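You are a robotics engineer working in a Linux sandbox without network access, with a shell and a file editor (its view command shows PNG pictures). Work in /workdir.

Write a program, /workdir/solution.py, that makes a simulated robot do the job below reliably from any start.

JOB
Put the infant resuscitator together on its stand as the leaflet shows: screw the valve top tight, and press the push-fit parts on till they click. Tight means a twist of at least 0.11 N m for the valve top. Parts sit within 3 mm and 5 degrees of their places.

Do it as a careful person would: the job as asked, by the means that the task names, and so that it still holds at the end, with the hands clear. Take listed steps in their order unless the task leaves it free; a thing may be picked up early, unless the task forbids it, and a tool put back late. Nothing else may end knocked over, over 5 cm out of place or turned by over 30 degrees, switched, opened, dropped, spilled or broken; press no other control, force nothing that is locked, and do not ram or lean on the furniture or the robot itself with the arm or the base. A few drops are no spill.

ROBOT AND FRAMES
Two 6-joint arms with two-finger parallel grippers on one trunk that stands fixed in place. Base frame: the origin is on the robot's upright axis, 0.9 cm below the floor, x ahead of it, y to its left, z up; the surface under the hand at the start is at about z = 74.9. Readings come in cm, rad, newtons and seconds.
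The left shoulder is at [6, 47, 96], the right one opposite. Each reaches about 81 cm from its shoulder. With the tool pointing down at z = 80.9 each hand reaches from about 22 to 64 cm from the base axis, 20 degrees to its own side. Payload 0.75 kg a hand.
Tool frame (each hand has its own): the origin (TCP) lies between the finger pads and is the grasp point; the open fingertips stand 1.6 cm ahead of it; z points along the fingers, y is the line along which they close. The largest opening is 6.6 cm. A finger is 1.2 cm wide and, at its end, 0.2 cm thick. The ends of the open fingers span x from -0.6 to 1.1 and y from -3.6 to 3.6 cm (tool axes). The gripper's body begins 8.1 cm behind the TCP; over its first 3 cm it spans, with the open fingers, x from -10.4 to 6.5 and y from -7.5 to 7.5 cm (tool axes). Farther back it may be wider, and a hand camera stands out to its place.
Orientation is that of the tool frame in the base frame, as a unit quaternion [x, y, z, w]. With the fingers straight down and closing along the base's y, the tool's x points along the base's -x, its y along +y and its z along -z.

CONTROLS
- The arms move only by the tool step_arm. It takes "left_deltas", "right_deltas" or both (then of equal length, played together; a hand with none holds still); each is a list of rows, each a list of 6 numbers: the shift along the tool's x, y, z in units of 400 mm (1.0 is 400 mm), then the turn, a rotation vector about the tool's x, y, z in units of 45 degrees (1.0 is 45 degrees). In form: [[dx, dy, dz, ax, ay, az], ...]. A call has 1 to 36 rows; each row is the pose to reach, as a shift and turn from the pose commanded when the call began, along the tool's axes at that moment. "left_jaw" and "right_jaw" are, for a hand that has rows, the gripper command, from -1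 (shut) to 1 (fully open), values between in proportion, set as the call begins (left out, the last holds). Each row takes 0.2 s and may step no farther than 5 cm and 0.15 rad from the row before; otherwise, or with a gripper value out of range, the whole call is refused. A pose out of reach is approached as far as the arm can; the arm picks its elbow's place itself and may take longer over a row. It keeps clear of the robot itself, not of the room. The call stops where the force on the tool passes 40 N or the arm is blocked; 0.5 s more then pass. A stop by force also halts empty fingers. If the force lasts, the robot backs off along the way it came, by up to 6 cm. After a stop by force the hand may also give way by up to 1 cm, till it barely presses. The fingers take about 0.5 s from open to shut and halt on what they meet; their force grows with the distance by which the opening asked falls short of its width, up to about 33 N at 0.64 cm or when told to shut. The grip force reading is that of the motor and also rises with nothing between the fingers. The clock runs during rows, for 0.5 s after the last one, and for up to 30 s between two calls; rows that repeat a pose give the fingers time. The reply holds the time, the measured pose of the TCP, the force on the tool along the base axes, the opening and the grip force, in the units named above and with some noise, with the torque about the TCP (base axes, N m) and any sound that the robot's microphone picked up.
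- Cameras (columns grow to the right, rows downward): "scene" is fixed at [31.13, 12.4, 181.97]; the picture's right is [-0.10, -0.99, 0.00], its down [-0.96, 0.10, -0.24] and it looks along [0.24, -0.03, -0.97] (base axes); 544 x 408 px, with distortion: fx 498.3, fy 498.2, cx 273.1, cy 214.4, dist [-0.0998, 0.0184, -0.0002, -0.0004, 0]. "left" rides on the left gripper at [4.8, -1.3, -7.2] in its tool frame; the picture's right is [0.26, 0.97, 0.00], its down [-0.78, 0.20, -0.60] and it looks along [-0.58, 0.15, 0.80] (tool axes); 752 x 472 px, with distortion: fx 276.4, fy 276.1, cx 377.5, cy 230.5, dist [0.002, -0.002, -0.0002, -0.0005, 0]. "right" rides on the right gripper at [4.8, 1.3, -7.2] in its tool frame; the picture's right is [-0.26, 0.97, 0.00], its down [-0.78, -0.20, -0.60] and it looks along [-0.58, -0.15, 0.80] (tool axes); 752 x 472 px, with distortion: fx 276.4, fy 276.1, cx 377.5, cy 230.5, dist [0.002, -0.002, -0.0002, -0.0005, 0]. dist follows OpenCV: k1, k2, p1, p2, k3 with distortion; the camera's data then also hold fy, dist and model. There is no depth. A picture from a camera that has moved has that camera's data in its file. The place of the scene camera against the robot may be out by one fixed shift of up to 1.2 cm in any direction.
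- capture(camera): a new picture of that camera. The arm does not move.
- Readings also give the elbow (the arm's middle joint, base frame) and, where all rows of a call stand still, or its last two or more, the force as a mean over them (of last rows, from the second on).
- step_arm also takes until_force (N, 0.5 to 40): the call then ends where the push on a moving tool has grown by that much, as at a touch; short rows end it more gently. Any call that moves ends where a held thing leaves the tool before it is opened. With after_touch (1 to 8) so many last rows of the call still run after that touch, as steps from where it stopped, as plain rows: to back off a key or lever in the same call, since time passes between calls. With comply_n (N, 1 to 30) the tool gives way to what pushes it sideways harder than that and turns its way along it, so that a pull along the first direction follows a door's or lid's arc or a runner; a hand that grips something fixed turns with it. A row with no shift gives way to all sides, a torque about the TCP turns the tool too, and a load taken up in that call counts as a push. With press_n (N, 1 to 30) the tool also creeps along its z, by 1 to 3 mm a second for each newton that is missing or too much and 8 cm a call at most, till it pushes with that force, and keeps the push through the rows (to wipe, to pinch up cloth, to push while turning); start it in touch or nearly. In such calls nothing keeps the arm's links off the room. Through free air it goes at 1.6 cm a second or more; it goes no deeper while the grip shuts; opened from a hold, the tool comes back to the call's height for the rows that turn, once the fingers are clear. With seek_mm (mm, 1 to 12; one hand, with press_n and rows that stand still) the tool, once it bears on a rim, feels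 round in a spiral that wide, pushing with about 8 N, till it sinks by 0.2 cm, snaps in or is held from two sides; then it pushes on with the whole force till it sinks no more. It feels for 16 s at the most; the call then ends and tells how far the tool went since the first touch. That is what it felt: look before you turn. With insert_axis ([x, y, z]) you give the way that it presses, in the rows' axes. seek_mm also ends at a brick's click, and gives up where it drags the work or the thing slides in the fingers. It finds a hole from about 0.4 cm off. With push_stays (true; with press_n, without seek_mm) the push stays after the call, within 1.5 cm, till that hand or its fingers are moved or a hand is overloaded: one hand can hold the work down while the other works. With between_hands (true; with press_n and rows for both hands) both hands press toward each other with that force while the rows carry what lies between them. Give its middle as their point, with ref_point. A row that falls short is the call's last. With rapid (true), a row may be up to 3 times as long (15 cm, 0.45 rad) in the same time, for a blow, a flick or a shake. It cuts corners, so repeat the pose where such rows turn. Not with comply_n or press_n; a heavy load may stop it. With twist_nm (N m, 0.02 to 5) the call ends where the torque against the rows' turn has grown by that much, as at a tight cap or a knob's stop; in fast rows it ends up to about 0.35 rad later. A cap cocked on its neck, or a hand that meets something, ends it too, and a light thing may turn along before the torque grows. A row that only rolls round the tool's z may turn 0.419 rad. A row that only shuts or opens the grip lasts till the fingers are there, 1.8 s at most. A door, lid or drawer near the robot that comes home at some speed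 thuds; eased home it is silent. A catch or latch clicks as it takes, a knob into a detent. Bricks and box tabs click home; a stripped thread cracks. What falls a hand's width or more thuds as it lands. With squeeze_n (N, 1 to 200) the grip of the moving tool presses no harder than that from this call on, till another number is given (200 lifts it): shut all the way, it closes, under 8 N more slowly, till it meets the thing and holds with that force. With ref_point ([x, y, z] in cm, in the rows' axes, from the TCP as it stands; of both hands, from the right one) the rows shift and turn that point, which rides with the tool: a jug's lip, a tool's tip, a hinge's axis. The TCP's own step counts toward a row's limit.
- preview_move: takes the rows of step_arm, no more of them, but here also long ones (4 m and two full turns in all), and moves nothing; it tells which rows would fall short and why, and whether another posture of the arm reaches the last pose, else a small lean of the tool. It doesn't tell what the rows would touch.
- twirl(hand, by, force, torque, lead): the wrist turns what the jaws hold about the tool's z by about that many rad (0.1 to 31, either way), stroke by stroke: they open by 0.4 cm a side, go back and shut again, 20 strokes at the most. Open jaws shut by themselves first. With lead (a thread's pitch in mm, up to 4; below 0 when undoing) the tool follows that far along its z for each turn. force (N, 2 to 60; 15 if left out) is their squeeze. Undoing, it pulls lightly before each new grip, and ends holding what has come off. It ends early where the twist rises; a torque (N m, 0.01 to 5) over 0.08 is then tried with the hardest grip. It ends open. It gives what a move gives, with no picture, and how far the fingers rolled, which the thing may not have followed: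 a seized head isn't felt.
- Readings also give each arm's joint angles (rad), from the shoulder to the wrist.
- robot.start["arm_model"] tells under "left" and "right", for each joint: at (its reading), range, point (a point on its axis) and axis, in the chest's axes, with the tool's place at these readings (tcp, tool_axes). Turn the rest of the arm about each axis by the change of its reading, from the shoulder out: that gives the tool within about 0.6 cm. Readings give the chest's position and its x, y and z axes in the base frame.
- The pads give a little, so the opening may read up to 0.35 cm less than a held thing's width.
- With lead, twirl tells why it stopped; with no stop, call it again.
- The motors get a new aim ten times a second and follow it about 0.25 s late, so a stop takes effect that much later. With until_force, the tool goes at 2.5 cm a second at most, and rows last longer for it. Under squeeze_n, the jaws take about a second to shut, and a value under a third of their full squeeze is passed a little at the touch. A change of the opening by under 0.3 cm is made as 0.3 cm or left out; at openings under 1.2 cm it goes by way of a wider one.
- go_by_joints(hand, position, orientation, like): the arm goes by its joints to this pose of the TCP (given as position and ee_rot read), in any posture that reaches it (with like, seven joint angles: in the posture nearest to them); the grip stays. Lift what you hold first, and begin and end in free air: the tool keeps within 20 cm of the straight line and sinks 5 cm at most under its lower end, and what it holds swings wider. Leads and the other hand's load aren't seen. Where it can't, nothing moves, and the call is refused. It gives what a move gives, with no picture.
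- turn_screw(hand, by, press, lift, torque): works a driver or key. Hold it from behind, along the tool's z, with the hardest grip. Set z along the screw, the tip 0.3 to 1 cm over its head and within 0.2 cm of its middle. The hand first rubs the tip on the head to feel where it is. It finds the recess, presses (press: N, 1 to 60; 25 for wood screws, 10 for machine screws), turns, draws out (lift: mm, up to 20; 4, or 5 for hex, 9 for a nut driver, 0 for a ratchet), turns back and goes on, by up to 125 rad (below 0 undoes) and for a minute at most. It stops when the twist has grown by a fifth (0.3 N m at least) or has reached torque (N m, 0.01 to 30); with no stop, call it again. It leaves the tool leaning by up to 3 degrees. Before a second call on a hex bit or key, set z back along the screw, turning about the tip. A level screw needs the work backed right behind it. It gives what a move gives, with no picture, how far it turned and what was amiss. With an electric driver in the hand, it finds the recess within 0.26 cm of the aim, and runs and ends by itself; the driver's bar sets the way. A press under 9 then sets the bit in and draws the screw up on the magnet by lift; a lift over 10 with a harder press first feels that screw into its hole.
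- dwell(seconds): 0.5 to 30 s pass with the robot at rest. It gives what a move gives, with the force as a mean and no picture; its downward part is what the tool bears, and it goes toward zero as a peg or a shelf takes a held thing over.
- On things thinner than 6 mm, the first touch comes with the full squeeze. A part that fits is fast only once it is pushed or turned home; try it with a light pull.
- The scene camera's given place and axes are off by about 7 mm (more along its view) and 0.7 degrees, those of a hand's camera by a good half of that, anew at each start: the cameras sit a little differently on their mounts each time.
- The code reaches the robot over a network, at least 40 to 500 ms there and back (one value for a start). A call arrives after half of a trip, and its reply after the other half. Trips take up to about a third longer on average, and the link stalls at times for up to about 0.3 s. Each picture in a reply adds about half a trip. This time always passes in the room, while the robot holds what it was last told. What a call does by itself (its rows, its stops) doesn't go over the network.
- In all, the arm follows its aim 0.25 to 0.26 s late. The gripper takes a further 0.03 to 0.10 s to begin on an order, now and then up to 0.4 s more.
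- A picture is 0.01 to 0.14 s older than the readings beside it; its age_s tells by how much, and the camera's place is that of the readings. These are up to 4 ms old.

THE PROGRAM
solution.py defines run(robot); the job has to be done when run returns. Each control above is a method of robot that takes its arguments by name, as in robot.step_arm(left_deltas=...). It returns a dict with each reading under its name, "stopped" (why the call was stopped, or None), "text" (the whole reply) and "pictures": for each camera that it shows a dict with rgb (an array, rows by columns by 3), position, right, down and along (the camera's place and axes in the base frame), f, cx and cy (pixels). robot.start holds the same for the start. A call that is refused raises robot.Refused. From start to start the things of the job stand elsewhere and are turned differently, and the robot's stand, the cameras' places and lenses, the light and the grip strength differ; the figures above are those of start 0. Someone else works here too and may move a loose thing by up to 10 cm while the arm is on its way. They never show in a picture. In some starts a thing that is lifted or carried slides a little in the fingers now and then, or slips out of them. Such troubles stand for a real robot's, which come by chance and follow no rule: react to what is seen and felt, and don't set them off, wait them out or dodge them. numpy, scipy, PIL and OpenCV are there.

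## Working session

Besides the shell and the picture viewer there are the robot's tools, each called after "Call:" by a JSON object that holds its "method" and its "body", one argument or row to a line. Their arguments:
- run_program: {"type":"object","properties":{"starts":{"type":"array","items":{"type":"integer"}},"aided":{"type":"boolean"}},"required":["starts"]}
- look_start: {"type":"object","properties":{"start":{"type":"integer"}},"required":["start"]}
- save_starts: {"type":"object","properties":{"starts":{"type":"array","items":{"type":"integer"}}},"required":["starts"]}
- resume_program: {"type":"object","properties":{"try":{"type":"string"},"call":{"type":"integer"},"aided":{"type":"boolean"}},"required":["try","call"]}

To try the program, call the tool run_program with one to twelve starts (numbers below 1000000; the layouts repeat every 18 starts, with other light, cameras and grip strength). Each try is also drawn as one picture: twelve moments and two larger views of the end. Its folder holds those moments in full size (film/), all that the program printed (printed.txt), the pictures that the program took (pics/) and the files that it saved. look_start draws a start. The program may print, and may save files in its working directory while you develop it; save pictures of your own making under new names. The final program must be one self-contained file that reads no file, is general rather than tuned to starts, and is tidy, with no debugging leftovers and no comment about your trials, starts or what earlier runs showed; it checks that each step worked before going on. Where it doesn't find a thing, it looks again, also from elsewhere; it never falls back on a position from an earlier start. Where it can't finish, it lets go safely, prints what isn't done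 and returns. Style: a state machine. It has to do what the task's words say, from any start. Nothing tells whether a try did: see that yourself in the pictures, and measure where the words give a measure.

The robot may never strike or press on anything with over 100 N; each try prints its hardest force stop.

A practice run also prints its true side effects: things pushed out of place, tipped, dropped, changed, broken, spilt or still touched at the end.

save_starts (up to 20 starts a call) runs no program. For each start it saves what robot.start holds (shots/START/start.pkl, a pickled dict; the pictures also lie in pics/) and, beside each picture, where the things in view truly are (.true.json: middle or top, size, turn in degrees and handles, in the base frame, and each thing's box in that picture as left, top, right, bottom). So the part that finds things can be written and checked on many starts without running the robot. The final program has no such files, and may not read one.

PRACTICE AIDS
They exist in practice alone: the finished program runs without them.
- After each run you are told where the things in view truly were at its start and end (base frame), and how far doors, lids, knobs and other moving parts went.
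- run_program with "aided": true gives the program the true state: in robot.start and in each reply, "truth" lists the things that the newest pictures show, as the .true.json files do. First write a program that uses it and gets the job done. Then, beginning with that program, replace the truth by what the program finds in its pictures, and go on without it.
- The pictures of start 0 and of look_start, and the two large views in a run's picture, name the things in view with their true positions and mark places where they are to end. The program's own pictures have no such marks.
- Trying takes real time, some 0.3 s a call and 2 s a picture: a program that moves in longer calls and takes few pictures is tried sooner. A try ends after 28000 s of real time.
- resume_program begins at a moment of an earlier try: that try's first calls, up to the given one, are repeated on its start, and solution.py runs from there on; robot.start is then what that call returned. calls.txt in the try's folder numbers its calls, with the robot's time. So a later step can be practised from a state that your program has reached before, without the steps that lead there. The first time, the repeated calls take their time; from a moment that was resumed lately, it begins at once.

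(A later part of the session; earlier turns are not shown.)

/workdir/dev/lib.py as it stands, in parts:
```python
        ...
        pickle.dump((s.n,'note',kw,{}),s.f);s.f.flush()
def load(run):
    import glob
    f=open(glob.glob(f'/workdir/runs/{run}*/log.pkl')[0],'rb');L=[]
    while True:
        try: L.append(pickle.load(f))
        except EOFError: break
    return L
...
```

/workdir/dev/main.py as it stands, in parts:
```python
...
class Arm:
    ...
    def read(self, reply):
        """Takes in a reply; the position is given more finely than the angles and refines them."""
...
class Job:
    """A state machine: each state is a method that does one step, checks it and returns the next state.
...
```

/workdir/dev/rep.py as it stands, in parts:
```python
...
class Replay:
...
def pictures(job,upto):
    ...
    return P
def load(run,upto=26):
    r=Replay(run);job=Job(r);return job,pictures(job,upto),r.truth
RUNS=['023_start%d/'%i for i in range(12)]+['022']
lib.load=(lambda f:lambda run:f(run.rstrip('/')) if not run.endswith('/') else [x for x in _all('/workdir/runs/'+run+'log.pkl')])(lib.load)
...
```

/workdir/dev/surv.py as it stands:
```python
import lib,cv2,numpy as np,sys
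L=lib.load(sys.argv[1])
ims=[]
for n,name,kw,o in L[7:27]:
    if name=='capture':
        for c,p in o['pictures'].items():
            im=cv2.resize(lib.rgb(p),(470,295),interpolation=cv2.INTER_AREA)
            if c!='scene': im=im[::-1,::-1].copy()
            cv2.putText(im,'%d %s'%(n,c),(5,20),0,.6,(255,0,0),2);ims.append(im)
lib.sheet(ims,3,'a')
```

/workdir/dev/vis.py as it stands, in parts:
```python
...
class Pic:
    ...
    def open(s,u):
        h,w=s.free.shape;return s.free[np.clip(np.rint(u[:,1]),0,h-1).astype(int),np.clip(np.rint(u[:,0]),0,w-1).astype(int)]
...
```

Call:
{"method": "run_program", "body": {
  "starts": [18,19,20,21,22,23,24,25,26,27,28,29],
  "aided": true
}}

```text
start 18: the program ran to its end; ended at 66 s after 30 calls; force stops 0; side effects: none; picture: runs/024_start18/film.png
truly, at the start (base frame, cm): resuscitator stand middle [56.5, 13.4, 76.7], turned 157.0 degrees; intake housing middle [38.7, 34.9, 78.7], turned -80.0 degrees; intake disc middle [60.5, 39.0, 75.5], turned 126.0 degrees; lip valve middle [39.9, -12.5, 76.2], turned -172.0 degrees; membrane ring middle [47.8, -31.4, 76.2], turned -90.0 degrees; resuscitator bag middle [37.9, 45.5, 78.8], turned 86.0 degrees; valve body middle [47.6, 38.5, 77.7], turned 79.0 degrees; valve top middle [46.7, -25.3, 78.2], turned 77.0 degrees; exhaust diverter middle [58.2, -21.0, 76.5], turned 48.0 degrees; face mask middle [58.2, -31.5, 77.7], turned 135.0 degrees; pressure limiter middle [45.7, -8.0, 75.9], turned 83.0 degrees; valve parts tray middle [53.3, -24.2, 75.6], turned -90.0 degrees; bag parts tray middle [43.1, 41.3, 75.6], turned -80.0 degrees
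truly, at the end (base frame, cm): resuscitator stand middle [56.5, 13.4, 76.7], turned 157.0 degrees; intake housing middle [38.7, 34.9, 78.7], turned -80.0 degrees; intake disc middle [60.5, 39.0, 75.5], turned 126.0 degrees; lip valve middle [39.9, -12.5, 76.2], turned -172.0 degrees; membrane ring middle [47.8, -31.4, 76.2], turned -90.0 degrees; resuscitator bag middle [37.9, 45.5, 78.8], turned 86.0 degrees; valve body middle [47.6, 38.5, 77.7], turned 79.0 degrees; valve top middle [46.7, -25.3, 78.2], turned 77.0 degrees; exhaust diverter middle [58.2, -21.0, 76.5], turned 48.0 degrees; face mask middle [58.2, -31.5, 77.7], turned 135.0 degrees; pressure limiter middle [45.7, -8.0, 75.9], turned 83.0 degrees; bag parts tray middle [43.1, 41.3, 75.6], turned -80.0 degrees; valve parts tray middle [53.3, -24.2, 75.6], turned -90.0 degrees; theatre towel middle [70.1, -48.1, 77.1], its own corners [[68.1, -50.2, 75.0], [65.3, -59.1, 78.1], [73.8, -55.0, 78.7], [73.9, -40.2, 75.0]], 19% lying open

start 19: the program ran to its end; ended at 72 s after 30 calls; force stops 0; side effects: none; picture: runs/024_start19/film.png
truly, at the start (base frame, cm): resuscitator stand middle [40.6, -13.4, 75.9], turned -179.0 degrees; intake housing middle [56.3, 30.0, 77.1], turned 6.0 degrees; intake disc middle [38.0, 28.2, 74.7], turned 171.0 degrees; lip valve middle [31.2, -27.8, 75.3], turned 14.0 degrees; membrane ring middle [30.1, -33.9, 74.6], turned -45.0 degrees; resuscitator bag middle [56.2, 17.0, 78.0], turned 171.0 degrees; valve body middle [48.4, 12.8, 76.9], turned 106.0 degrees; valve top middle [38.5, -42.7, 77.4], turned 137.0 degrees; exhaust diverter middle [47.2, -36.1, 75.7], turned -142.0 degrees; face mask middle [46.9, -55.2, 76.9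], turned 92.0 degrees; pressure limiter middle [39.7, -49.1, 75.9], turned 27.0 degrees; valve parts tray middle [41.9, -44.3, 74.8], turned -101.0 degrees; bag parts tray middle [50.1, 11.3, 74.8], turned -85.0 degrees; resuscitator leaflet middle [71.6, -37.2, 87.3], turned -91.0 degrees
truly, at the end (base frame, cm): resuscitator stand middle [40.6, -13.4, 75.9], turned -179.0 degrees; intake housing middle [56.3, 30.0, 77.1], turned 6.0 degrees; intake disc middle [38.0, 28.2, 74.7], turned 171.0 degrees; lip valve middle [31.2, -27.8, 75.3], turned 14.0 degrees; membrane ring middle [30.1, -33.9, 74.6], turned -45.0 degrees; resuscitator bag middle [56.2, 17.0, 78.0], turned 171.0 degrees; valve body middle [48.4, 12.8, 76.9], turned 106.0 degrees; valve top middle [38.5, -42.7, 77.4], turned 137.0 degrees; exhaust diverter middle [47.2, -36.1, 75.7], turned -142.0 degrees; face mask middle [46.9, -55.2, 76.9], turned 92.0 degrees; pressure limiter middle [39.7, -49.1, 75.9], turned 27.0 degrees; valve parts tray middle [41.9, -44.3, 74.8], turned -101.0 degrees; resuscitator leaflet middle [71.6, -37.2, 87.3], turned -91.0 degrees

start 20: the program ran to its end; ended at 67 s after 30 calls; force stops 0; side effects: none; picture: runs/024_start20/film.png
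truly, at the start (base frame, cm): resuscitator stand middle [53.7, -9.6, 76.8], turned 77.0 degrees; intake housing middle [45.1, 15.9, 78.8], turned -129.0 degrees; intake disc middle [46.1, 22.7, 76.4], turned 18.0 degrees; lip valve middle [34.8, -27.3, 76.2], turned 145.0 degrees; membrane ring middle [43.0, -56.8, 75.5], turned 124.0 degrees; resuscitator bag middle [61.7, 24.9, 79.0], turned 163.0 degrees; valve body middle [59.9, 9.9, 77.8], turned 34.0 degrees; valve top middle [38.2, -38.3, 78.3], turned -176.0 degrees; exhaust diverter middle [44.5, -43.4, 76.6], turned 95.0 degrees; face mask middle [28.4, -43.2, 77.0], turned 71.0 degrees; pressure limiter middle [39.4, -50.7, 76.8], turned -73.0 degrees; valve parts tray middle [41.3, -42.4, 75.7], turned -99.0 degrees; resuscitator leaflet middle [67.0, -44.3, 88.2], turned -102.0 degrees; bag parts tray middle [53.0, 19.5, 75.7], turned -106.0 degrees; theatre towel middle [47.4, -75.2, 77.2], its own corners [[44.9, -76.7, 75.0], [39.6, -84.3, 78.2], [49.0, -82.9, 78.8], [53.4, -68.8, 75.0]], 19% lying open
truly, at the end (base frame, cm): resuscitator stand middle [53.7, -9.6, 76.8], turned 77.0 degrees; intake housing middle [45.1, 15.9, 78.8], turned -129.0 degrees; intake disc middle [46.1, 22.7, 76.4], turned 18.0 degrees; lip valve middle [34.8, -27.3, 76.2], turned 145.0 degrees; membrane ring middle [43.0, -56.8, 75.5], turned 124.0 degrees; resuscitator bag middle [61.7, 24.9, 79.0], turned 163.0 degrees; valve body middle [59.9, 9.9, 77.8], turned 34.0 degrees; valve top middle [38.2, -38.3, 78.3], turned -176.0 degrees; exhaust diverter middle [44.5, -43.4, 76.6], turned 95.0 degrees; face mask middle [28.4, -43.2, 77.0], turned 71.0 degrees; pressure limiter middle [39.4, -50.7, 76.8],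 turned -73.0 degrees; valve parts tray middle [41.3, -42.4, 75.7], turned -99.0 degrees; resuscitator leaflet middle [67.0, -44.3, 88.2], turned -102.0 degrees; theatre towel middle [47.4, -75.2, 77.2], its own corners [[44.9, -76.7, 75.0], [39.6, -84.3, 78.2], [49.0, -82.9, 78.8], [53.4, -68.8, 75.0]], 19% lying open; bag parts tray middle [53.0, 19.5, 75.7], turned -106.0 degrees

start 21: the program ran to its end; ended at 63 s after 30 calls; force stops 0; side effects: none; picture: runs/024_start21/film.png
truly, at the start (base frame, cm): resuscitator stand middle [52.8, -0.7, 74.8], turned 103.0 degrees; intake housing middle [44.5, 35.5, 76.8], turned -169.0 degrees; intake disc middle [48.6, 21.0, 74.4], turned -110.0 degrees; lip valve middle [53.7, -42.4, 74.3], turned -159.0 degrees; membrane ring middle [37.5, -42.6, 74.4], turned 87.0 degrees; resuscitator bag middle [52.4, 33.9, 76.9], turned -173.0 degrees; valve body middle [58.7, 18.0, 75.0], turned 107.0 degrees; valve top middle [37.7, -29.1, 76.3], turned 175.0 degrees; exhaust diverter middle [44.8, -27.8, 74.7], turned -99.0 degrees; face mask middle [36.5, -35.9, 75.8], turned 159.0 degrees; pressure limiter middle [53.1, -20.2, 74.1], turned -39.0 degrees; valve parts tray middle [40.5, -33.2, 73.7], turned -99.0 degrees; resuscitator leaflet middle [71.6, -25.0, 86.3], turned -100.0 degrees; bag parts tray middle [48.7, 27.4, 73.7], turned -108.0 degrees
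truly, at the end (base frame, cm): resuscitator stand middle [52.8, -0.7, 74.8], turned 103.0 degrees; intake housing middle [44.5, 35.5, 76.8], turned -169.0 degrees; intake disc middle [48.6, 21.0, 74.4], turned -110.0 degrees; lip valve middle [53.7, -42.4, 74.3], turned -159.0 degrees; membrane ring middle [37.5, -42.6, 74.4], turned 87.0 degrees; resuscitator bag middle [52.4, 33.9, 76.9], turned -173.0 degrees; valve body middle [58.7, 18.0, 75.0], turned 107.0 degrees; valve top middle [37.7, -29.1, 76.3], turned 175.0 degrees; exhaust diverter middle [44.8, -27.8, 74.7], turned -99.0 degrees; face mask middle [36.5, -35.9, 75.8], turned 159.0 degrees; pressure limiter middle [53.1, -20.2, 74.1], turned -39.0 degrees; valve parts tray middle [40.5, -33.2, 73.7], turned -99.0 degrees; bag parts tray middle [48.7, 27.4, 73.7], turned -108.0 degrees; theatre towel middle [54.5, -65.9, 75.2], its own corners [[52.1, -67.6, 73.1], [47.4, -75.6, 76.2], [56.6, -73.4, 76.8], [59.9, -59.1, 73.1]], 19% lying open

start 22: the program ran to its end; ended at 62 s after 29 calls; force stops 0; side effects: none; picture: runs/024_start22/film.png
truly, at the start (base frame, cm): resuscitator stand middle [52.1, 1.8, 75.4], turned -72.0 degrees; intake housing middle [54.8, 17.6, 76.6], turned 129.0 degrees; intake disc middle [43.6, 24.9, 75.0], turned 149.0 degrees; lip valve middle [57.5, -17.0, 75.7], turned 177.0 degrees; membrane ring middle [60.7, -21.9, 74.9], turned 107.0 degrees; resuscitator bag middle [38.6, 32.0, 77.5], turned -79.0 degrees; valve body middle [55.4, 37.3, 76.4], turned -8.0 degrees; valve top middle [48.2, -28.4, 76.9], turned -80.0 degrees; exhaust diverter middle [61.6, -35.0, 75.2], turned 6.0 degrees; face mask middle [39.0, -16.7,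 75.6], turned -5.0 degrees; pressure limiter middle [66.3, -29.6, 74.6], turned -79.0 degrees; valve parts tray middle [53.6, -27.4, 74.3], turned -80.0 degrees; bag parts tray middle [47.8, 31.3, 74.3], turned -67.0 degrees
truly, at the end (base frame, cm): resuscitator stand middle [52.1, 1.8, 75.4], turned -72.0 degrees; intake housing middle [54.8, 17.6, 76.6], turned 129.0 degrees; intake disc middle [43.6, 24.9, 75.0], turned 149.0 degrees; lip valve middle [57.5, -17.0, 75.7], turned 177.0 degrees; membrane ring middle [60.7, -21.9, 74.9], turned 107.0 degrees; resuscitator bag middle [38.6, 32.0, 77.5], turned -79.0 degrees; valve body middle [55.4, 37.3, 76.4], turned -8.0 degrees; valve top middle [48.2, -28.4, 76.9], turned -80.0 degrees; exhaust diverter middle [61.6, -35.0, 75.2], turned 6.0 degrees; face mask middle [39.0, -16.7, 75.6], turned -5.0 degrees; pressure limiter middle [66.3, -29.6, 74.6], turned -79.0 degrees; bag parts tray middle [47.8, 31.3, 74.3], turned -67.0 degrees; valve parts tray middle [53.6, -27.4, 74.3], turned -80.0 degrees

start 23: the program ran to its end; ended at 69 s after 30 calls; force stops 0; side effects: none; picture: runs/024_start23/film.png
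truly, at the start (base frame, cm): resuscitator stand middle [50.6, -10.1, 74.8], turned 47.0 degrees; intake housing middle [60.4, 25.3, 76.0], turned 1.0 degrees; intake disc middle [43.6, 20.9, 74.4], turned 97.0 degrees; lip valve middle [52.7, -41.4, 74.3], turned 66.0 degrees; membrane ring middle [26.8, -31.9, 73.6], turned 39.0 degrees; resuscitator bag middle [50.8, 24.4, 80.3], turned -80.0 degrees; valve body middle [55.9, 15.2, 75.8], turned -9.0 degrees; valve top middle [38.4, -24.4, 76.3], turned 109.0 degrees; exhaust diverter middle [44.6, -31.5, 74.7], turned -128.0 degrees; face mask middle [44.0, -50.2, 75.0], turned -117.0 degrees; pressure limiter middle [51.2, -33.6, 74.9], turned -38.0 degrees; valve parts tray middle [41.8, -33.5, 73.7], turned -103.0 degrees; bag parts tray middle [46.6, 19.1, 73.7], turned -80.0 degrees; resuscitator leaflet middle [75.6, -33.0, 86.3], turned -93.0 degrees
truly, at the end (base frame, cm): resuscitator stand middle [50.6, -10.1, 74.8], turned 47.0 degrees; intake housing middle [60.4, 25.3, 76.0], turned 1.0 degrees; intake disc middle [43.6, 20.9, 74.4], turned 97.0 degrees; lip valve middle [52.7, -41.4, 74.3], turned 66.0 degrees; membrane ring middle [26.8, -31.9, 73.6], turned 39.0 degrees; resuscitator bag middle [50.8, 24.4, 80.3], turned -80.0 degrees; valve body middle [55.9, 15.2, 75.8], turned -9.0 degrees; valve top middle [38.4, -24.4, 76.3], turned 109.0 degrees; exhaust diverter middle [44.6, -31.5, 74.7], turned -128.0 degrees; face mask middle [44.0, -50.2, 75.0], turned -117.0 degrees; pressure limiter middle [51.2, -33.6, 74.9], turned -38.0 degrees; valve parts tray middle [41.8, -33.5, 73.7], turned -103.0 degrees; theatre towel middle [53.8, -68.5, 75.2], its own corners [[51.5, -70.3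, 73.1], [47.0, -78.4, 76.2], [56.1, -76.0, 76.8], [59.1, -61.6, 73.1]], 19% lying open; bag parts tray middle [46.6, 19.1, 73.7], turned -80.0 degrees

start 24: the program ran to its end; ended at 63 s after 30 calls; force stops 0; side effects: none; picture: runs/024_start24/film.png
truly, at the start (base frame, cm): resuscitator stand middle [58.3, -12.0, 76.6], turned -53.0 degrees; intake housing middle [53.8, 22.5, 78.6], turned 177.0 degrees; intake disc middle [55.1, 30.0, 76.2], turned -144.0 degrees; lip valve middle [56.6, -31.4, 76.0], turned 40.0 degrees; membrane ring middle [36.1, -39.2, 76.1], turned -24.0 degrees; resuscitator bag middle [71.5, 28.1, 78.7], turned 76.0 degrees; valve body middle [65.9, 18.7, 77.6], turned 86.0 degrees; valve top middle [36.7, -33.5, 78.1], turned -109.0 degrees; exhaust diverter middle [40.7, -26.6, 76.4], turned -33.0 degrees; face mask middle [43.8, -39.3, 77.6], turned 10.0 degrees; pressure limiter middle [50.7, -50.3, 75.8], turned -145.0 degrees; valve parts tray middle [41.8, -35.3, 75.5], turned -109.0 degrees
truly, at the end (base frame, cm): resuscitator stand middle [58.3, -12.0, 76.6], turned -53.0 degrees; intake housing middle [53.8, 22.5, 78.6], turned 177.0 degrees; intake disc middle [55.1, 30.0, 76.2], turned -144.0 degrees; lip valve middle [56.6, -31.4, 76.0], turned 40.0 degrees; membrane ring middle [36.1, -39.2, 76.1], turned -24.0 degrees; resuscitator bag middle [71.5, 28.1, 78.7], turned 76.0 degrees; valve body middle [65.9, 18.7, 77.6], turned 86.0 degrees; valve top middle [36.7, -33.5, 78.1], turned -109.0 degrees; exhaust diverter middle [40.7, -26.6, 76.4], turned -33.0 degrees; face mask middle [43.8, -39.3, 77.6], turned 10.0 degrees; pressure limiter middle [50.7, -50.3, 75.8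], turned -145.0 degrees; valve parts tray middle [41.8, -35.3, 75.5], turned -109.0 degrees; theatre towel middle [54.3, -67.2, 77.0], its own corners [[51.8, -68.7, 74.8], [46.4, -76.3, 78.0], [55.8, -74.9, 78.5], [60.3, -60.9, 74.8]], 19% lying open

start 25: the program ran to its end; ended at 62 s after 29 calls; force stops 0; side effects: none; picture: runs/024_start25/film.png
truly, at the start (base frame, cm): resuscitator stand middle [50.8, 3.3, 75.0], turned -25.0 degrees; intake housing middle [39.9, 26.8, 77.0], turned -101.0 degrees; intake disc middle [28.9, 25.4, 73.8], turned -40.0 degrees; lip valve middle [57.4, -25.7, 75.2], turned 6.0 degrees; membrane ring middle [51.0, -35.2, 74.5], turned -76.0 degrees; resuscitator bag middle [39.0, 35.9, 77.1], turned 145.0 degrees; valve body middle [50.3, 26.6, 76.0], turned -13.0 degrees; valve top middle [49.2, -28.2, 76.5], turned -76.0 degrees; exhaust diverter middle [55.6, -19.3, 74.8], turned -122.0 degrees; face mask middle [43.0, -34.1, 75.2], turned 20.0 degrees; pressure limiter middle [66.2, -21.3, 74.2], turned 113.0 degrees; bag parts tray middle [43.5, 28.7, 73.9], turned -79.0 degrees; valve parts tray middle [54.6, -26.8, 73.9], turned -76.0 degrees
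truly, at the end (base frame, cm): resuscitator stand middle [50.8, 3.3, 75.0], turned -25.0 degrees; intake housing middle [39.9, 26.8, 77.0], turned -101.0 degrees; intake disc middle [28.9, 25.4, 73.8], turned -40.0 degrees; lip valve middle [57.4, -25.7, 75.2], turned 6.0 degrees; membrane ring middle [51.0, -35.2, 74.5], turned -76.0 degrees; resuscitator bag middle [39.0, 35.9, 77.1], turned 145.0 degrees; valve body middle [50.3, 26.6, 76.0], turned -13.0 degrees; valve top middle [49.2, -28.2, 76.5], turned -76.0 degrees; exhaust diverter middle [55.6, -19.3, 74.8], turned -122.0 degrees; face mask middle [43.0, -34.1, 75.2], turned 20.0 degrees; pressure limiter middle [66.2, -21.3, 74.2], turned 113.0 degrees; bag parts tray middle [43.5, 28.7, 73.9], turned -79.0 degrees; valve parts tray middle [54.6, -26.8, 73.9], turned -76.0 degrees

start 26: the program ran to its end; ended at 62 s after 30 calls; force stops 0; side effects: none; picture: runs/024_start26/film.png
truly, at the start (base frame, cm): resuscitator stand middle [50.4, 1.2, 76.8], turned 68.0 degrees; intake housing middle [37.2, 42.6, 78.0], turned 44.0 degrees; intake disc middle [61.8, 20.8, 75.6], turned 177.0 degrees; lip valve middle [41.1, -14.7, 76.2], turned -4.0 degrees; membrane ring middle [43.3, -38.1, 76.3], turned -175.0 degrees; resuscitator bag middle [45.4, 31.5, 78.9], turned -9.0 degrees; valve body middle [51.5, 24.6, 77.8], turned -98.0 degrees; valve top middle [44.3, -31.7, 78.3], turned -82.0 degrees; exhaust diverter middle [51.3, -22.4, 76.6], turned 162.0 degrees; face mask middle [55.3, -40.4, 77.8], turned -123.0 degrees; pressure limiter middle [44.6, -21.6, 76.8], turned 145.0 degrees; bag parts tray middle [48.3, 30.6, 75.7], turned -98.0 degrees; valve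 parts tray middle [49.8, -30.9, 75.7], turned -82.0 degrees
truly, at the end (base frame, cm): resuscitator stand middle [50.4, 1.2, 76.8], turned 68.0 degrees; intake housing middle [37.2, 42.6, 78.0], turned 44.0 degrees; intake disc middle [61.8, 20.8, 75.6], turned 177.0 degrees; lip valve middle [41.1, -14.7, 76.2], turned -4.0 degrees; membrane ring middle [43.3, -38.1, 76.3], turned -175.0 degrees; resuscitator bag middle [45.4, 31.5, 78.9], turned -9.0 degrees; valve body middle [51.5, 24.6, 77.8], turned -98.0 degrees; valve top middle [44.3, -31.7, 78.3], turned -82.0 degrees; exhaust diverter middle [51.3, -22.4, 76.6], turned 162.0 degrees; face mask middle [55.3, -40.4, 77.8], turned -123.0 degrees; pressure limiter middle [44.6, -21.6, 76.8], turned 145.0 degrees; bag parts tray middle [48.3, 30.6, 75.7], turned -98.0 degrees; valve parts tray middle [49.8, -30.9, 75.7], turned -82.0 degrees; theatre towel middle [65.0, -59.9, 77.2], its own corners [[62.9, -61.9, 75.0], [59.3, -70.5, 78.2], [68.1, -67.0, 78.8], [69.4, -52.4, 75.0]], 19% lying open

start 27: the program ran to its end; ended at 67 s after 29 calls; force stops 0; side effects: none; picture: runs/024_start27/film.png
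truly, at the start (base frame, cm): resuscitator stand middle [47.0, -3.9, 75.3], turned -5.0 degrees; intake housing middle [32.3, 28.0, 77.3], turned 20.0 degrees; intake disc middle [47.9, 33.0, 74.9], turned -79.0 degrees; lip valve middle [22.9, -12.2, 74.7], turned -11.0 degrees; membrane ring middle [29.7, -33.5, 74.8], turned 8.0 degrees; resuscitator bag middle [63.8, 14.5, 76.6], turned 156.0 degrees; valve body middle [43.6, 23.0, 76.3], turned -87.0 degrees; valve top middle [30.1, -21.9, 76.8], turned 12.0 degrees; exhaust diverter middle [38.9, -20.2, 75.1], turned -14.0 degrees; face mask middle [38.6, -41.8, 75.5], turned -29.0 degrees; pressure limiter middle [44.9, -34.9, 74.5], turned 136.0 degrees; bag parts tray middle [42.6, 28.9, 74.2], turned -114.0 degrees; valve parts tray middle [33.2, -26.9, 74.2], turned -100.0 degrees; resuscitator leaflet middle [67.1, -25.9, 86.8], turned -96.0 degrees
truly, at the end (base frame, cm): resuscitator stand middle [47.0, -3.9, 75.3], turned -5.0 degrees; intake housing middle [32.3, 28.0, 77.3], turned 20.0 degrees; intake disc middle [47.9, 33.0, 74.9], turned -79.0 degrees; lip valve middle [22.9, -12.2, 74.7], turned -11.0 degrees; membrane ring middle [29.7, -33.5, 74.8], turned 8.0 degrees; resuscitator bag middle [63.8, 14.5, 76.6], turned 156.0 degrees; valve body middle [43.6, 23.0, 76.3], turned -87.0 degrees; valve top middle [30.1, -21.9, 76.8], turned 12.0 degrees; exhaust diverter middle [38.9, -20.2, 75.1], turned -14.0 degrees; face mask middle [38.6, -41.8, 75.5], turned -29.0 degrees; pressure limiter middle [44.9, -34.9, 74.5], turned 136.0 degrees; theatre towel middle [45.0, -60.2, 75.7], its own corners [[42.6, -61.9, 73.5], [37.8, -69.9, 76.7], [47.1, -67.8, 77.3], [50.5, -53.5, 73.5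]], 19% lying open; bag parts tray middle [42.6, 28.9, 74.2], turned -114.0 degrees; valve parts tray middle [33.2, -26.9, 74.2], turned -100.0 degrees; resuscitator leaflet middle [67.1, -25.9, 86.8], turned -96.0 degrees

start 28: the program ran to its end; ended at 62 s after 29 calls; force stops 0; side effects: none; picture: runs/024_start28/film.png
truly, at the start (base frame, cm): resuscitator stand middle [42.9, 1.9, 76.5], turned 24.0 degrees; intake housing middle [41.5, 31.1, 78.5], turned 84.0 degrees; intake disc middle [40.0, 25.0, 76.1], turned -167.0 degrees; lip valve middle [56.7, -16.4, 76.0], turned 69.0 degrees; membrane ring middle [34.6, -35.6, 76.1], turned -81.0 degrees; resuscitator bag middle [50.7, 24.8, 78.6], turned 32.0 degrees; valve body middle [35.9, 42.5, 76.7], turned 54.0 degrees; valve top middle [30.8, -29.2, 78.0], turned 118.0 degrees; exhaust diverter middle [42.5, -26.7, 76.4], turned -102.0 degrees; face mask middle [45.6, -34.9, 77.5], turned 31.0 degrees; pressure limiter middle [55.6, -28.7, 75.8], turned -179.0 degrees; valve parts tray middle [38.9, -27.6, 75.4], turned -81.0 degrees; bag parts tray middle [45.9, 28.7, 75.4], turned -103.0 degrees; resuscitator leaflet middle [74.0, -20.4, 88.0], turned -103.0 degrees
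truly, at the end (base frame, cm): resuscitator stand middle [42.9, 1.9, 76.5], turned 24.0 degrees; intake housing middle [41.5, 31.1, 78.5], turned 84.0 degrees; intake disc middle [40.0, 25.0, 76.1], turned -167.0 degrees; lip valve middle [56.7, -16.4, 76.0], turned 69.0 degrees; membrane ring middle [34.6, -35.6, 76.1], turned -81.0 degrees; resuscitator bag middle [50.7, 24.8, 78.6], turned 32.0 degrees; valve body middle [35.9, 42.5, 76.7], turned 54.0 degrees; valve top middle [30.8, -29.2, 78.0], turned 118.0 degrees; exhaust diverter middle [42.5, -26.7, 76.4], turned -102.0 degrees; face mask middle [45.6, -34.9, 77.5], turned 31.0 degrees; pressure limiter middle [55.6, -28.7, 75.8], turned -179.0 degrees; valve parts tray middle [38.9, -27.6, 75.4], turned -81.0 degrees; bag parts tray middle [45.9, 28.7, 75.4], turned -103.0 degrees; theatre towel middle [58.0, -59.5, 77.0], its own corners [[55.8, -61.4, 74.8], [51.8, -69.8, 78.0], [60.8, -66.8, 78.5], [62.8, -52.2, 74.8]], 19% lying open

start 29: the program ran to its end; ended at 61 s after 30 calls; force stops 0; side effects: none; picture: runs/024_start29/film.png
truly, at the start (base frame, cm): resuscitator stand middle [49.6, 2.5, 76.1], turned -154.0 degrees; intake housing middle [55.3, 20.5, 78.1], turned 82.0 degrees; intake disc middle [48.4, 31.1, 75.7], turned -87.0 degrees; lip valve middle [61.3, -25.7, 76.3], turned 179.0 degrees; membrane ring middle [51.0, -40.3, 75.6], turned -172.0 degrees; resuscitator bag middle [55.8, 31.9, 78.2], turned -172.0 degrees; valve body middle [64.4, 20.2, 77.1], turned 7.0 degrees; valve top middle [44.3, -30.2, 77.6], turned -115.0 degrees; exhaust diverter middle [54.7, -25.8, 75.9], turned -119.0 degrees; face mask middle [61.5, -38.1, 77.1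], turned -51.0 degrees; pressure limiter middle [44.1, -23.0, 76.1], turned -161.0 degrees; bag parts tray middle [54.1, 28.6, 75.0], turned -91.0 degrees; valve parts tray middle [52.7, -32.3, 75.0], turned -86.0 degrees
truly, at the end (base frame, cm): resuscitator stand middle [49.6, 2.5, 76.1], turned -154.0 degrees; intake housing middle [55.3, 20.5, 78.1], turned 82.0 degrees; intake disc middle [48.4, 31.1, 75.7], turned -87.0 degrees; lip valve middle [61.3, -25.7, 76.3], turned 179.0 degrees; membrane ring middle [51.0, -40.3, 75.6], turned -172.0 degrees; resuscitator bag middle [55.8, 31.9, 78.2], turned -172.0 degrees; valve body middle [64.4, 20.2, 77.1], turned 7.0 degrees; valve top middle [44.3, -30.2, 77.6], turned -115.0 degrees; exhaust diverter middle [54.7, -25.8, 75.9], turned -119.0 degrees; face mask middle [61.5, -38.1, 77.1], turned -51.0 degrees; pressure limiter middle [44.1, -23.0, 76.1], turned -161.0 degrees; valve parts tray middle [52.7, -32.3, 75.0], turned -86.0 degrees; bag parts tray middle [54.1, 28.6, 75.0], turned -91.0 degrees; theatre towel middle [65.3, -59.4, 76.5], its own corners [[63.1, -61.3, 74.3], [59.3, -69.8, 77.5], [68.2, -66.7, 78.1], [69.9, -52.0, 74.3]], 19% lying open
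```

Call:
{"method": "run_program", "body": {
  "starts": [30,31,32,33,34,35],
  "aided": true
}}

```text
start 30: the program ran to its end; ended at 59 s after 29 calls; force stops 0; side effects: none; picture: runs/025_start30/film.png
truly, at the start (base frame, cm): resuscitator stand middle [41.7, 14.4, 74.9], turned 20.0 degrees; intake housing middle [54.1, 26.7, 76.1], turned 160.0 degrees; intake disc middle [37.7, 46.8, 74.5], turned 50.0 degrees; lip valve middle [55.9, -19.5, 75.1], turned 71.0 degrees; membrane ring middle [50.6, -9.7, 74.4], turned -3.0 degrees; resuscitator bag middle [57.2, 42.5, 76.2], turned -10.0 degrees; valve body middle [29.9, 42.6, 75.9], turned 154.0 degrees; valve top middle [47.9, -17.5, 76.4], turned -167.0 degrees; exhaust diverter middle [61.6, -9.6, 74.7], turned 71.0 degrees; face mask middle [63.9, -25.1, 75.9], turned -158.0 degrees; pressure limiter middle [48.8, -28.2, 74.9], turned 90.0 degrees; bag parts tray middle [40.7, 38.4, 73.8], turned -85.0 degrees
truly, at the end (base frame, cm): resuscitator stand middle [41.7, 14.4, 74.9], turned 20.0 degrees; intake housing middle [54.1, 26.7, 76.1], turned 160.0 degrees; intake disc middle [37.7, 46.8, 74.5], turned 50.0 degrees; lip valve middle [55.9, -19.5, 75.1], turned 71.0 degrees; membrane ring middle [50.6, -9.7, 74.4], turned -3.0 degrees; resuscitator bag middle [57.2, 42.5, 76.2], turned -10.0 degrees; valve body middle [29.9, 42.6, 75.9], turned 154.0 degrees; valve top middle [47.9, -17.5, 76.4], turned -167.0 degrees; exhaust diverter middle [61.6, -9.6, 74.7], turned 71.0 degrees; face mask middle [63.9, -25.1, 75.9], turned -158.0 degrees; pressure limiter middle [48.8, -28.2, 74.9], turned 90.0 degrees; bag parts tray middle [40.7, 38.4, 73.8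], turned -85.0 degrees

start 31: the program ran to its end; ended at 63 s after 30 calls; force stops 0; side effects: none; picture: runs/025_start31/film.png
truly, at the start (base frame, cm): resuscitator stand middle [57.3, -2.2, 75.0], turned -50.0 degrees; intake housing middle [48.6, 29.6, 77.0], turned 83.0 degrees; intake disc middle [66.4, 23.6, 73.8], turned -14.0 degrees; lip valve middle [56.8, -20.3, 74.5], turned 113.0 degrees; membrane ring middle [53.7, -39.0, 74.6], turned 156.0 degrees; resuscitator bag middle [58.4, 34.0, 77.1], turned 125.0 degrees; valve body middle [49.1, 16.4, 76.0], turned -39.0 degrees; valve top middle [45.5, -33.2, 76.5], turned -96.0 degrees; exhaust diverter middle [58.9, -29.1, 74.9], turned 87.0 degrees; face mask middle [55.2, -48.0, 75.2], turned -144.0 degrees; pressure limiter middle [51.3, -25.3, 75.1], turned -124.0 degrees; valve parts tray middle [51.0, -33.7, 73.9], turned -96.0 degrees; bag parts tray middle [53.2, 25.8, 73.9], turned -77.0 degrees
truly, at the end (base frame, cm): resuscitator stand middle [57.3, -2.2, 75.0], turned -50.0 degrees; intake housing middle [48.6, 29.6, 77.0], turned 83.0 degrees; intake disc middle [66.4, 23.6, 73.8], turned -14.0 degrees; lip valve middle [56.8, -20.3, 74.5], turned 113.0 degrees; membrane ring middle [53.7, -39.0, 74.6], turned 156.0 degrees; resuscitator bag middle [58.4, 34.0, 77.1], turned 125.0 degrees; valve body middle [49.1, 16.4, 76.0], turned -39.0 degrees; valve top middle [45.5, -33.2, 76.5], turned -96.0 degrees; exhaust diverter middle [58.9, -29.1, 74.9], turned 87.0 degrees; face mask middle [55.2, -48.0, 75.2], turned -144.0 degrees; pressure limiter middle [51.3, -25.3, 75.1], turned -124.0 degrees; valve parts tray middle [51.0, -33.7, 73.9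], turned -96.0 degrees; bag parts tray middle [53.2, 25.8, 73.9], turned -77.0 degrees

start 32: the program ran to its end; ended at 62 s after 30 calls; force stops 0; side effects: none; picture: runs/025_start32/film.png
truly, at the start (base frame, cm): resuscitator stand middle [51.3, 8.3, 76.5], turned -147.0 degrees; intake housing middle [38.3, 32.2, 78.5], turned 42.0 degrees; intake disc middle [37.7, 49.0, 76.1], turned -9.0 degrees; lip valve middle [41.6, -8.1, 76.0], turned -170.0 degrees; membrane ring middle [32.8, -29.4, 75.3], turned 21.0 degrees; resuscitator bag middle [49.6, 45.7, 78.6], turned -124.0 degrees; valve body middle [37.5, 41.9, 77.5], turned 63.0 degrees; valve top middle [40.2, -24.0, 78.0], turned -85.0 degrees; exhaust diverter middle [51.9, -14.5, 76.4], turned 145.0 degrees; face mask middle [42.4, -32.0, 77.5], turned -109.0 degrees; pressure limiter middle [59.2, -41.3, 75.8], turned 102.0 degrees; bag parts tray middle [42.6, 38.0, 75.4], turned -97.0 degrees; valve parts tray middle [45.7, -23.6, 75.4], turned -85.0 degrees
truly, at the end (base frame, cm): resuscitator stand middle [51.3, 8.3, 76.5], turned -147.0 degrees; intake housing middle [38.3, 32.2, 78.5], turned 42.0 degrees; intake disc middle [37.7, 49.0, 76.1], turned -9.0 degrees; lip valve middle [41.6, -8.1, 76.0], turned -170.0 degrees; membrane ring middle [32.8, -29.4, 75.3], turned 21.0 degrees; resuscitator bag middle [49.6, 45.7, 78.6], turned -124.0 degrees; valve body middle [37.5, 41.9, 77.5], turned 63.0 degrees; valve top middle [40.2, -24.0, 78.0], turned -85.0 degrees; exhaust diverter middle [51.9, -14.5, 76.4], turned 145.0 degrees; face mask middle [42.4, -32.0, 77.5], turned -109.0 degrees; pressure limiter middle [59.2, -41.3, 75.8], turned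 102.0 degrees; bag parts tray middle [42.6, 38.0, 75.4], turned -97.0 degrees; theatre towel middle [63.0, -52.7, 77.0], its own corners [[61.0, -54.8, 74.8], [57.7, -63.5, 78.0], [66.4, -59.8, 78.5], [67.3, -45.1, 74.8]], 19% lying open; valve parts tray middle [45.7, -23.6, 75.4], turned -85.0 degrees

start 33: the program ran to its end; ended at 75 s after 30 calls; force stops 0; side effects: none; picture: runs/025_start33/film.png
truly, at the start (base frame, cm): resuscitator stand middle [41.9, -2.7, 76.1], turned 179.0 degrees; intake housing middle [63.6, 22.3, 78.1], turned -136.0 degrees; intake disc middle [47.9, 35.8, 75.7], turned -122.0 degrees; lip valve middle [34.5, -30.5, 75.6], turned 95.0 degrees; membrane ring middle [43.3, -39.5, 75.7], turned -23.0 degrees; resuscitator bag middle [56.1, 36.0, 78.3], turned -100.0 degrees; valve body middle [56.0, 21.9, 77.1], turned -29.0 degrees; valve top middle [45.4, -23.8, 77.6], turned 90.0 degrees; exhaust diverter middle [53.9, -23.0, 76.0], turned -86.0 degrees; face mask middle [59.2, -31.2, 77.1], turned -133.0 degrees; pressure limiter middle [49.1, -31.1, 76.2], turned -173.0 degrees; valve parts tray middle [50.8, -29.3, 75.0], turned -86.0 degrees; bag parts tray middle [55.3, 27.8, 75.0], turned -77.0 degrees
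truly, at the end (base frame, cm): resuscitator stand middle [41.9, -2.7, 76.1], turned 179.0 degrees; intake housing middle [63.6, 22.3, 78.1], turned -136.0 degrees; intake disc middle [47.9, 35.8, 75.7], turned -122.0 degrees; lip valve middle [34.5, -30.5, 75.6], turned 95.0 degrees; membrane ring middle [43.3, -39.5, 75.7], turned -23.0 degrees; resuscitator bag middle [56.1, 36.0, 78.3], turned -100.0 degrees; valve body middle [56.0, 21.9, 77.1], turned -29.0 degrees; valve top middle [45.4, -23.8, 77.6], turned 90.0 degrees; exhaust diverter middle [53.9, -23.0, 76.0], turned -86.0 degrees; face mask middle [59.2, -31.2, 77.1], turned -133.0 degrees; pressure limiter middle [49.1, -31.1, 76.2], turned -173.0 degrees; valve parts tray middle [50.8, -29.3, 75.0], turned -86.0 degrees; theatre towel middle [62.3, -59.6, 76.5], its own corners [[60.1, -61.5, 74.4], [56.1, -69.9, 77.5], [65.1, -66.9, 78.1], [67.1, -52.3, 74.4]], 19% lying open; bag parts tray middle [55.3, 27.8, 75.0], turned -77.0 degrees

start 34: the program ran to its end; ended at 75 s after 30 calls; force stops 0; side effects: none; picture: runs/025_start34/film.png
truly, at the start (base frame, cm): resuscitator stand middle [50.6, -3.5, 75.6], turned -121.0 degrees; intake housing middle [62.3, 28.5, 76.8], turned 151.0 degrees; intake disc middle [39.3, 29.6, 75.2], turned -77.0 degrees; lip valve middle [41.5, -27.6, 75.9], turned 10.0 degrees; membrane ring middle [48.7, -40.7, 75.1], turned -8.0 degrees; resuscitator bag middle [47.8, 31.3, 77.7], turned -43.0 degrees; valve body middle [45.6, 20.8, 76.6], turned -71.0 degrees; valve top middle [44.7, -34.6, 77.1], turned -84.0 degrees; exhaust diverter middle [53.0, -27.5, 75.4], turned -84.0 degrees; face mask middle [58.7, -47.3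, 75.8], turned 128.0 degrees; pressure limiter middle [58.2, -29.2, 75.6], turned -143.0 degrees; valve parts tray middle [50.2, -33.9, 74.5], turned -84.0 degrees; bag parts tray middle [44.3, 26.7, 74.5], turned -100.0 degrees
truly, at the end (base frame, cm): resuscitator stand middle [50.6, -3.5, 75.6], turned -121.0 degrees; intake housing middle [62.3, 28.5, 76.8], turned 151.0 degrees; intake disc middle [39.3, 29.6, 75.2], turned -77.0 degrees; lip valve middle [41.5, -27.6, 75.9], turned 10.0 degrees; membrane ring middle [48.7, -40.7, 75.1], turned -8.0 degrees; resuscitator bag middle [47.8, 31.3, 77.7], turned -43.0 degrees; valve body middle [45.6, 20.8, 76.6], turned -71.0 degrees; valve top middle [44.7, -34.6, 77.1], turned -84.0 degrees; exhaust diverter middle [53.0, -27.5, 75.4], turned -84.0 degrees; face mask middle [58.7, -47.3, 75.8], turned 128.0 degrees; pressure limiter middle [58.2, -29.2, 75.6], turned -143.0 degrees; valve parts tray middle [50.2, -33.9, 74.5], turned -84.0 degrees; bag parts tray middle [44.3, 26.7, 74.5], turned -100.0 degrees; theatre towel middle [63.6, -64.7, 76.0], its own corners [[61.5, -66.7, 73.9], [57.8, -75.3, 77.0], [66.7, -72.0, 77.6], [68.2, -57.3, 73.9]], 19% lying open

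start 35: the program ran to its end; ended at 63 s after 30 calls; force stops 0; side effects: none; picture: runs/025_start35/film.png
truly, at the start (base frame, cm): resuscitator stand middle [57.4, -11.7, 75.0], turned -92.0 degrees; intake housing middle [46.4, 19.2, 77.0], turned -8.0 degrees; intake disc middle [47.1, 30.8, 74.6], turned 102.0 degrees; lip valve middle [52.9, -44.1, 74.5], turned -44.0 degrees; membrane ring middle [55.8, -33.9, 73.7], turned -116.0 degrees; resuscitator bag middle [58.4, 30.4, 77.1], turned -98.0 degrees; valve body middle [56.8, 17.1, 76.0], turned 93.0 degrees; valve top middle [34.3, -31.1, 76.5], turned -97.0 degrees; exhaust diverter middle [40.3, -24.1, 74.8], turned 81.0 degrees; face mask middle [41.5, -37.4, 76.0], turned -45.0 degrees; pressure limiter middle [39.8, -30.2, 75.0], turned 20.0 degrees; valve parts tray middle [39.7, -31.8, 73.9], turned -97.0 degrees; bag parts tray middle [54.6, 24.0, 73.9], turned -103.0 degrees; resuscitator leaflet middle [73.7, -39.0, 86.5], turned -109.0 degrees
truly, at the end (base frame, cm): resuscitator stand middle [57.4, -11.7, 75.0], turned -92.0 degrees; intake housing middle [46.4, 19.2, 77.0], turned -8.0 degrees; intake disc middle [47.1, 30.8, 74.6], turned 102.0 degrees; lip valve middle [52.9, -44.1, 74.5], turned -44.0 degrees; membrane ring middle [55.8, -33.9, 73.7], turned -116.0 degrees; resuscitator bag middle [58.4, 30.4, 77.1], turned -98.0 degrees; valve body middle [56.8, 17.1, 76.0], turned 93.0 degrees; valve top middle [34.3, -31.1, 76.5], turned -97.0 degrees; exhaust diverter middle [40.3, -24.1, 74.8], turned 81.0 degrees; face mask middle [41.5, -37.4, 76.0], turned -45.0 degrees; pressure limiter middle [39.8, -30.2, 75.0], turned 20.0 degrees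; valve parts tray middle [39.7, -31.8, 73.9], turned -97.0 degrees; theatre towel middle [50.8, -70.9, 75.4], its own corners [[48.3, -72.3, 73.3], [42.8, -79.9, 76.4], [52.2, -78.6, 77.0], [56.8, -64.6, 73.3]], 19% lying open; bag parts tray middle [54.6, 24.0, 73.9], turned -103.0 degrees
```

```bash
cd /workdir && python - <<'E'
import re
s=open('dev/rep.py').read()
s=s.replace("def load(run,upto=26):\n    r=Replay(run);job=Job(r);return job,pictures(job,upto),r.truth","def load(run):\n    r=Replay(run);job=Job(r);return job,pictures(job,26 if run<'024' else len(r.L)-1),r.truth")
s=s.replace("RUNS=['023_start%d/'%i for i in range(12)]+['022']","RUNS=['024_start%d/'%i for i in range(18,30)]+['025_start%d/'%i for i in range(30,36)]+['023_start%d/'%i for i in range(12)]+['022']")
open('dev/rep.py','w').write(s)
s=open('dev/surv.py').read().replace("L[7:27]","L[7:31]");open('dev/surv.py','w').write(s)
E
cd dev && python surv.py 024_start21
```

```text
(no output)
```

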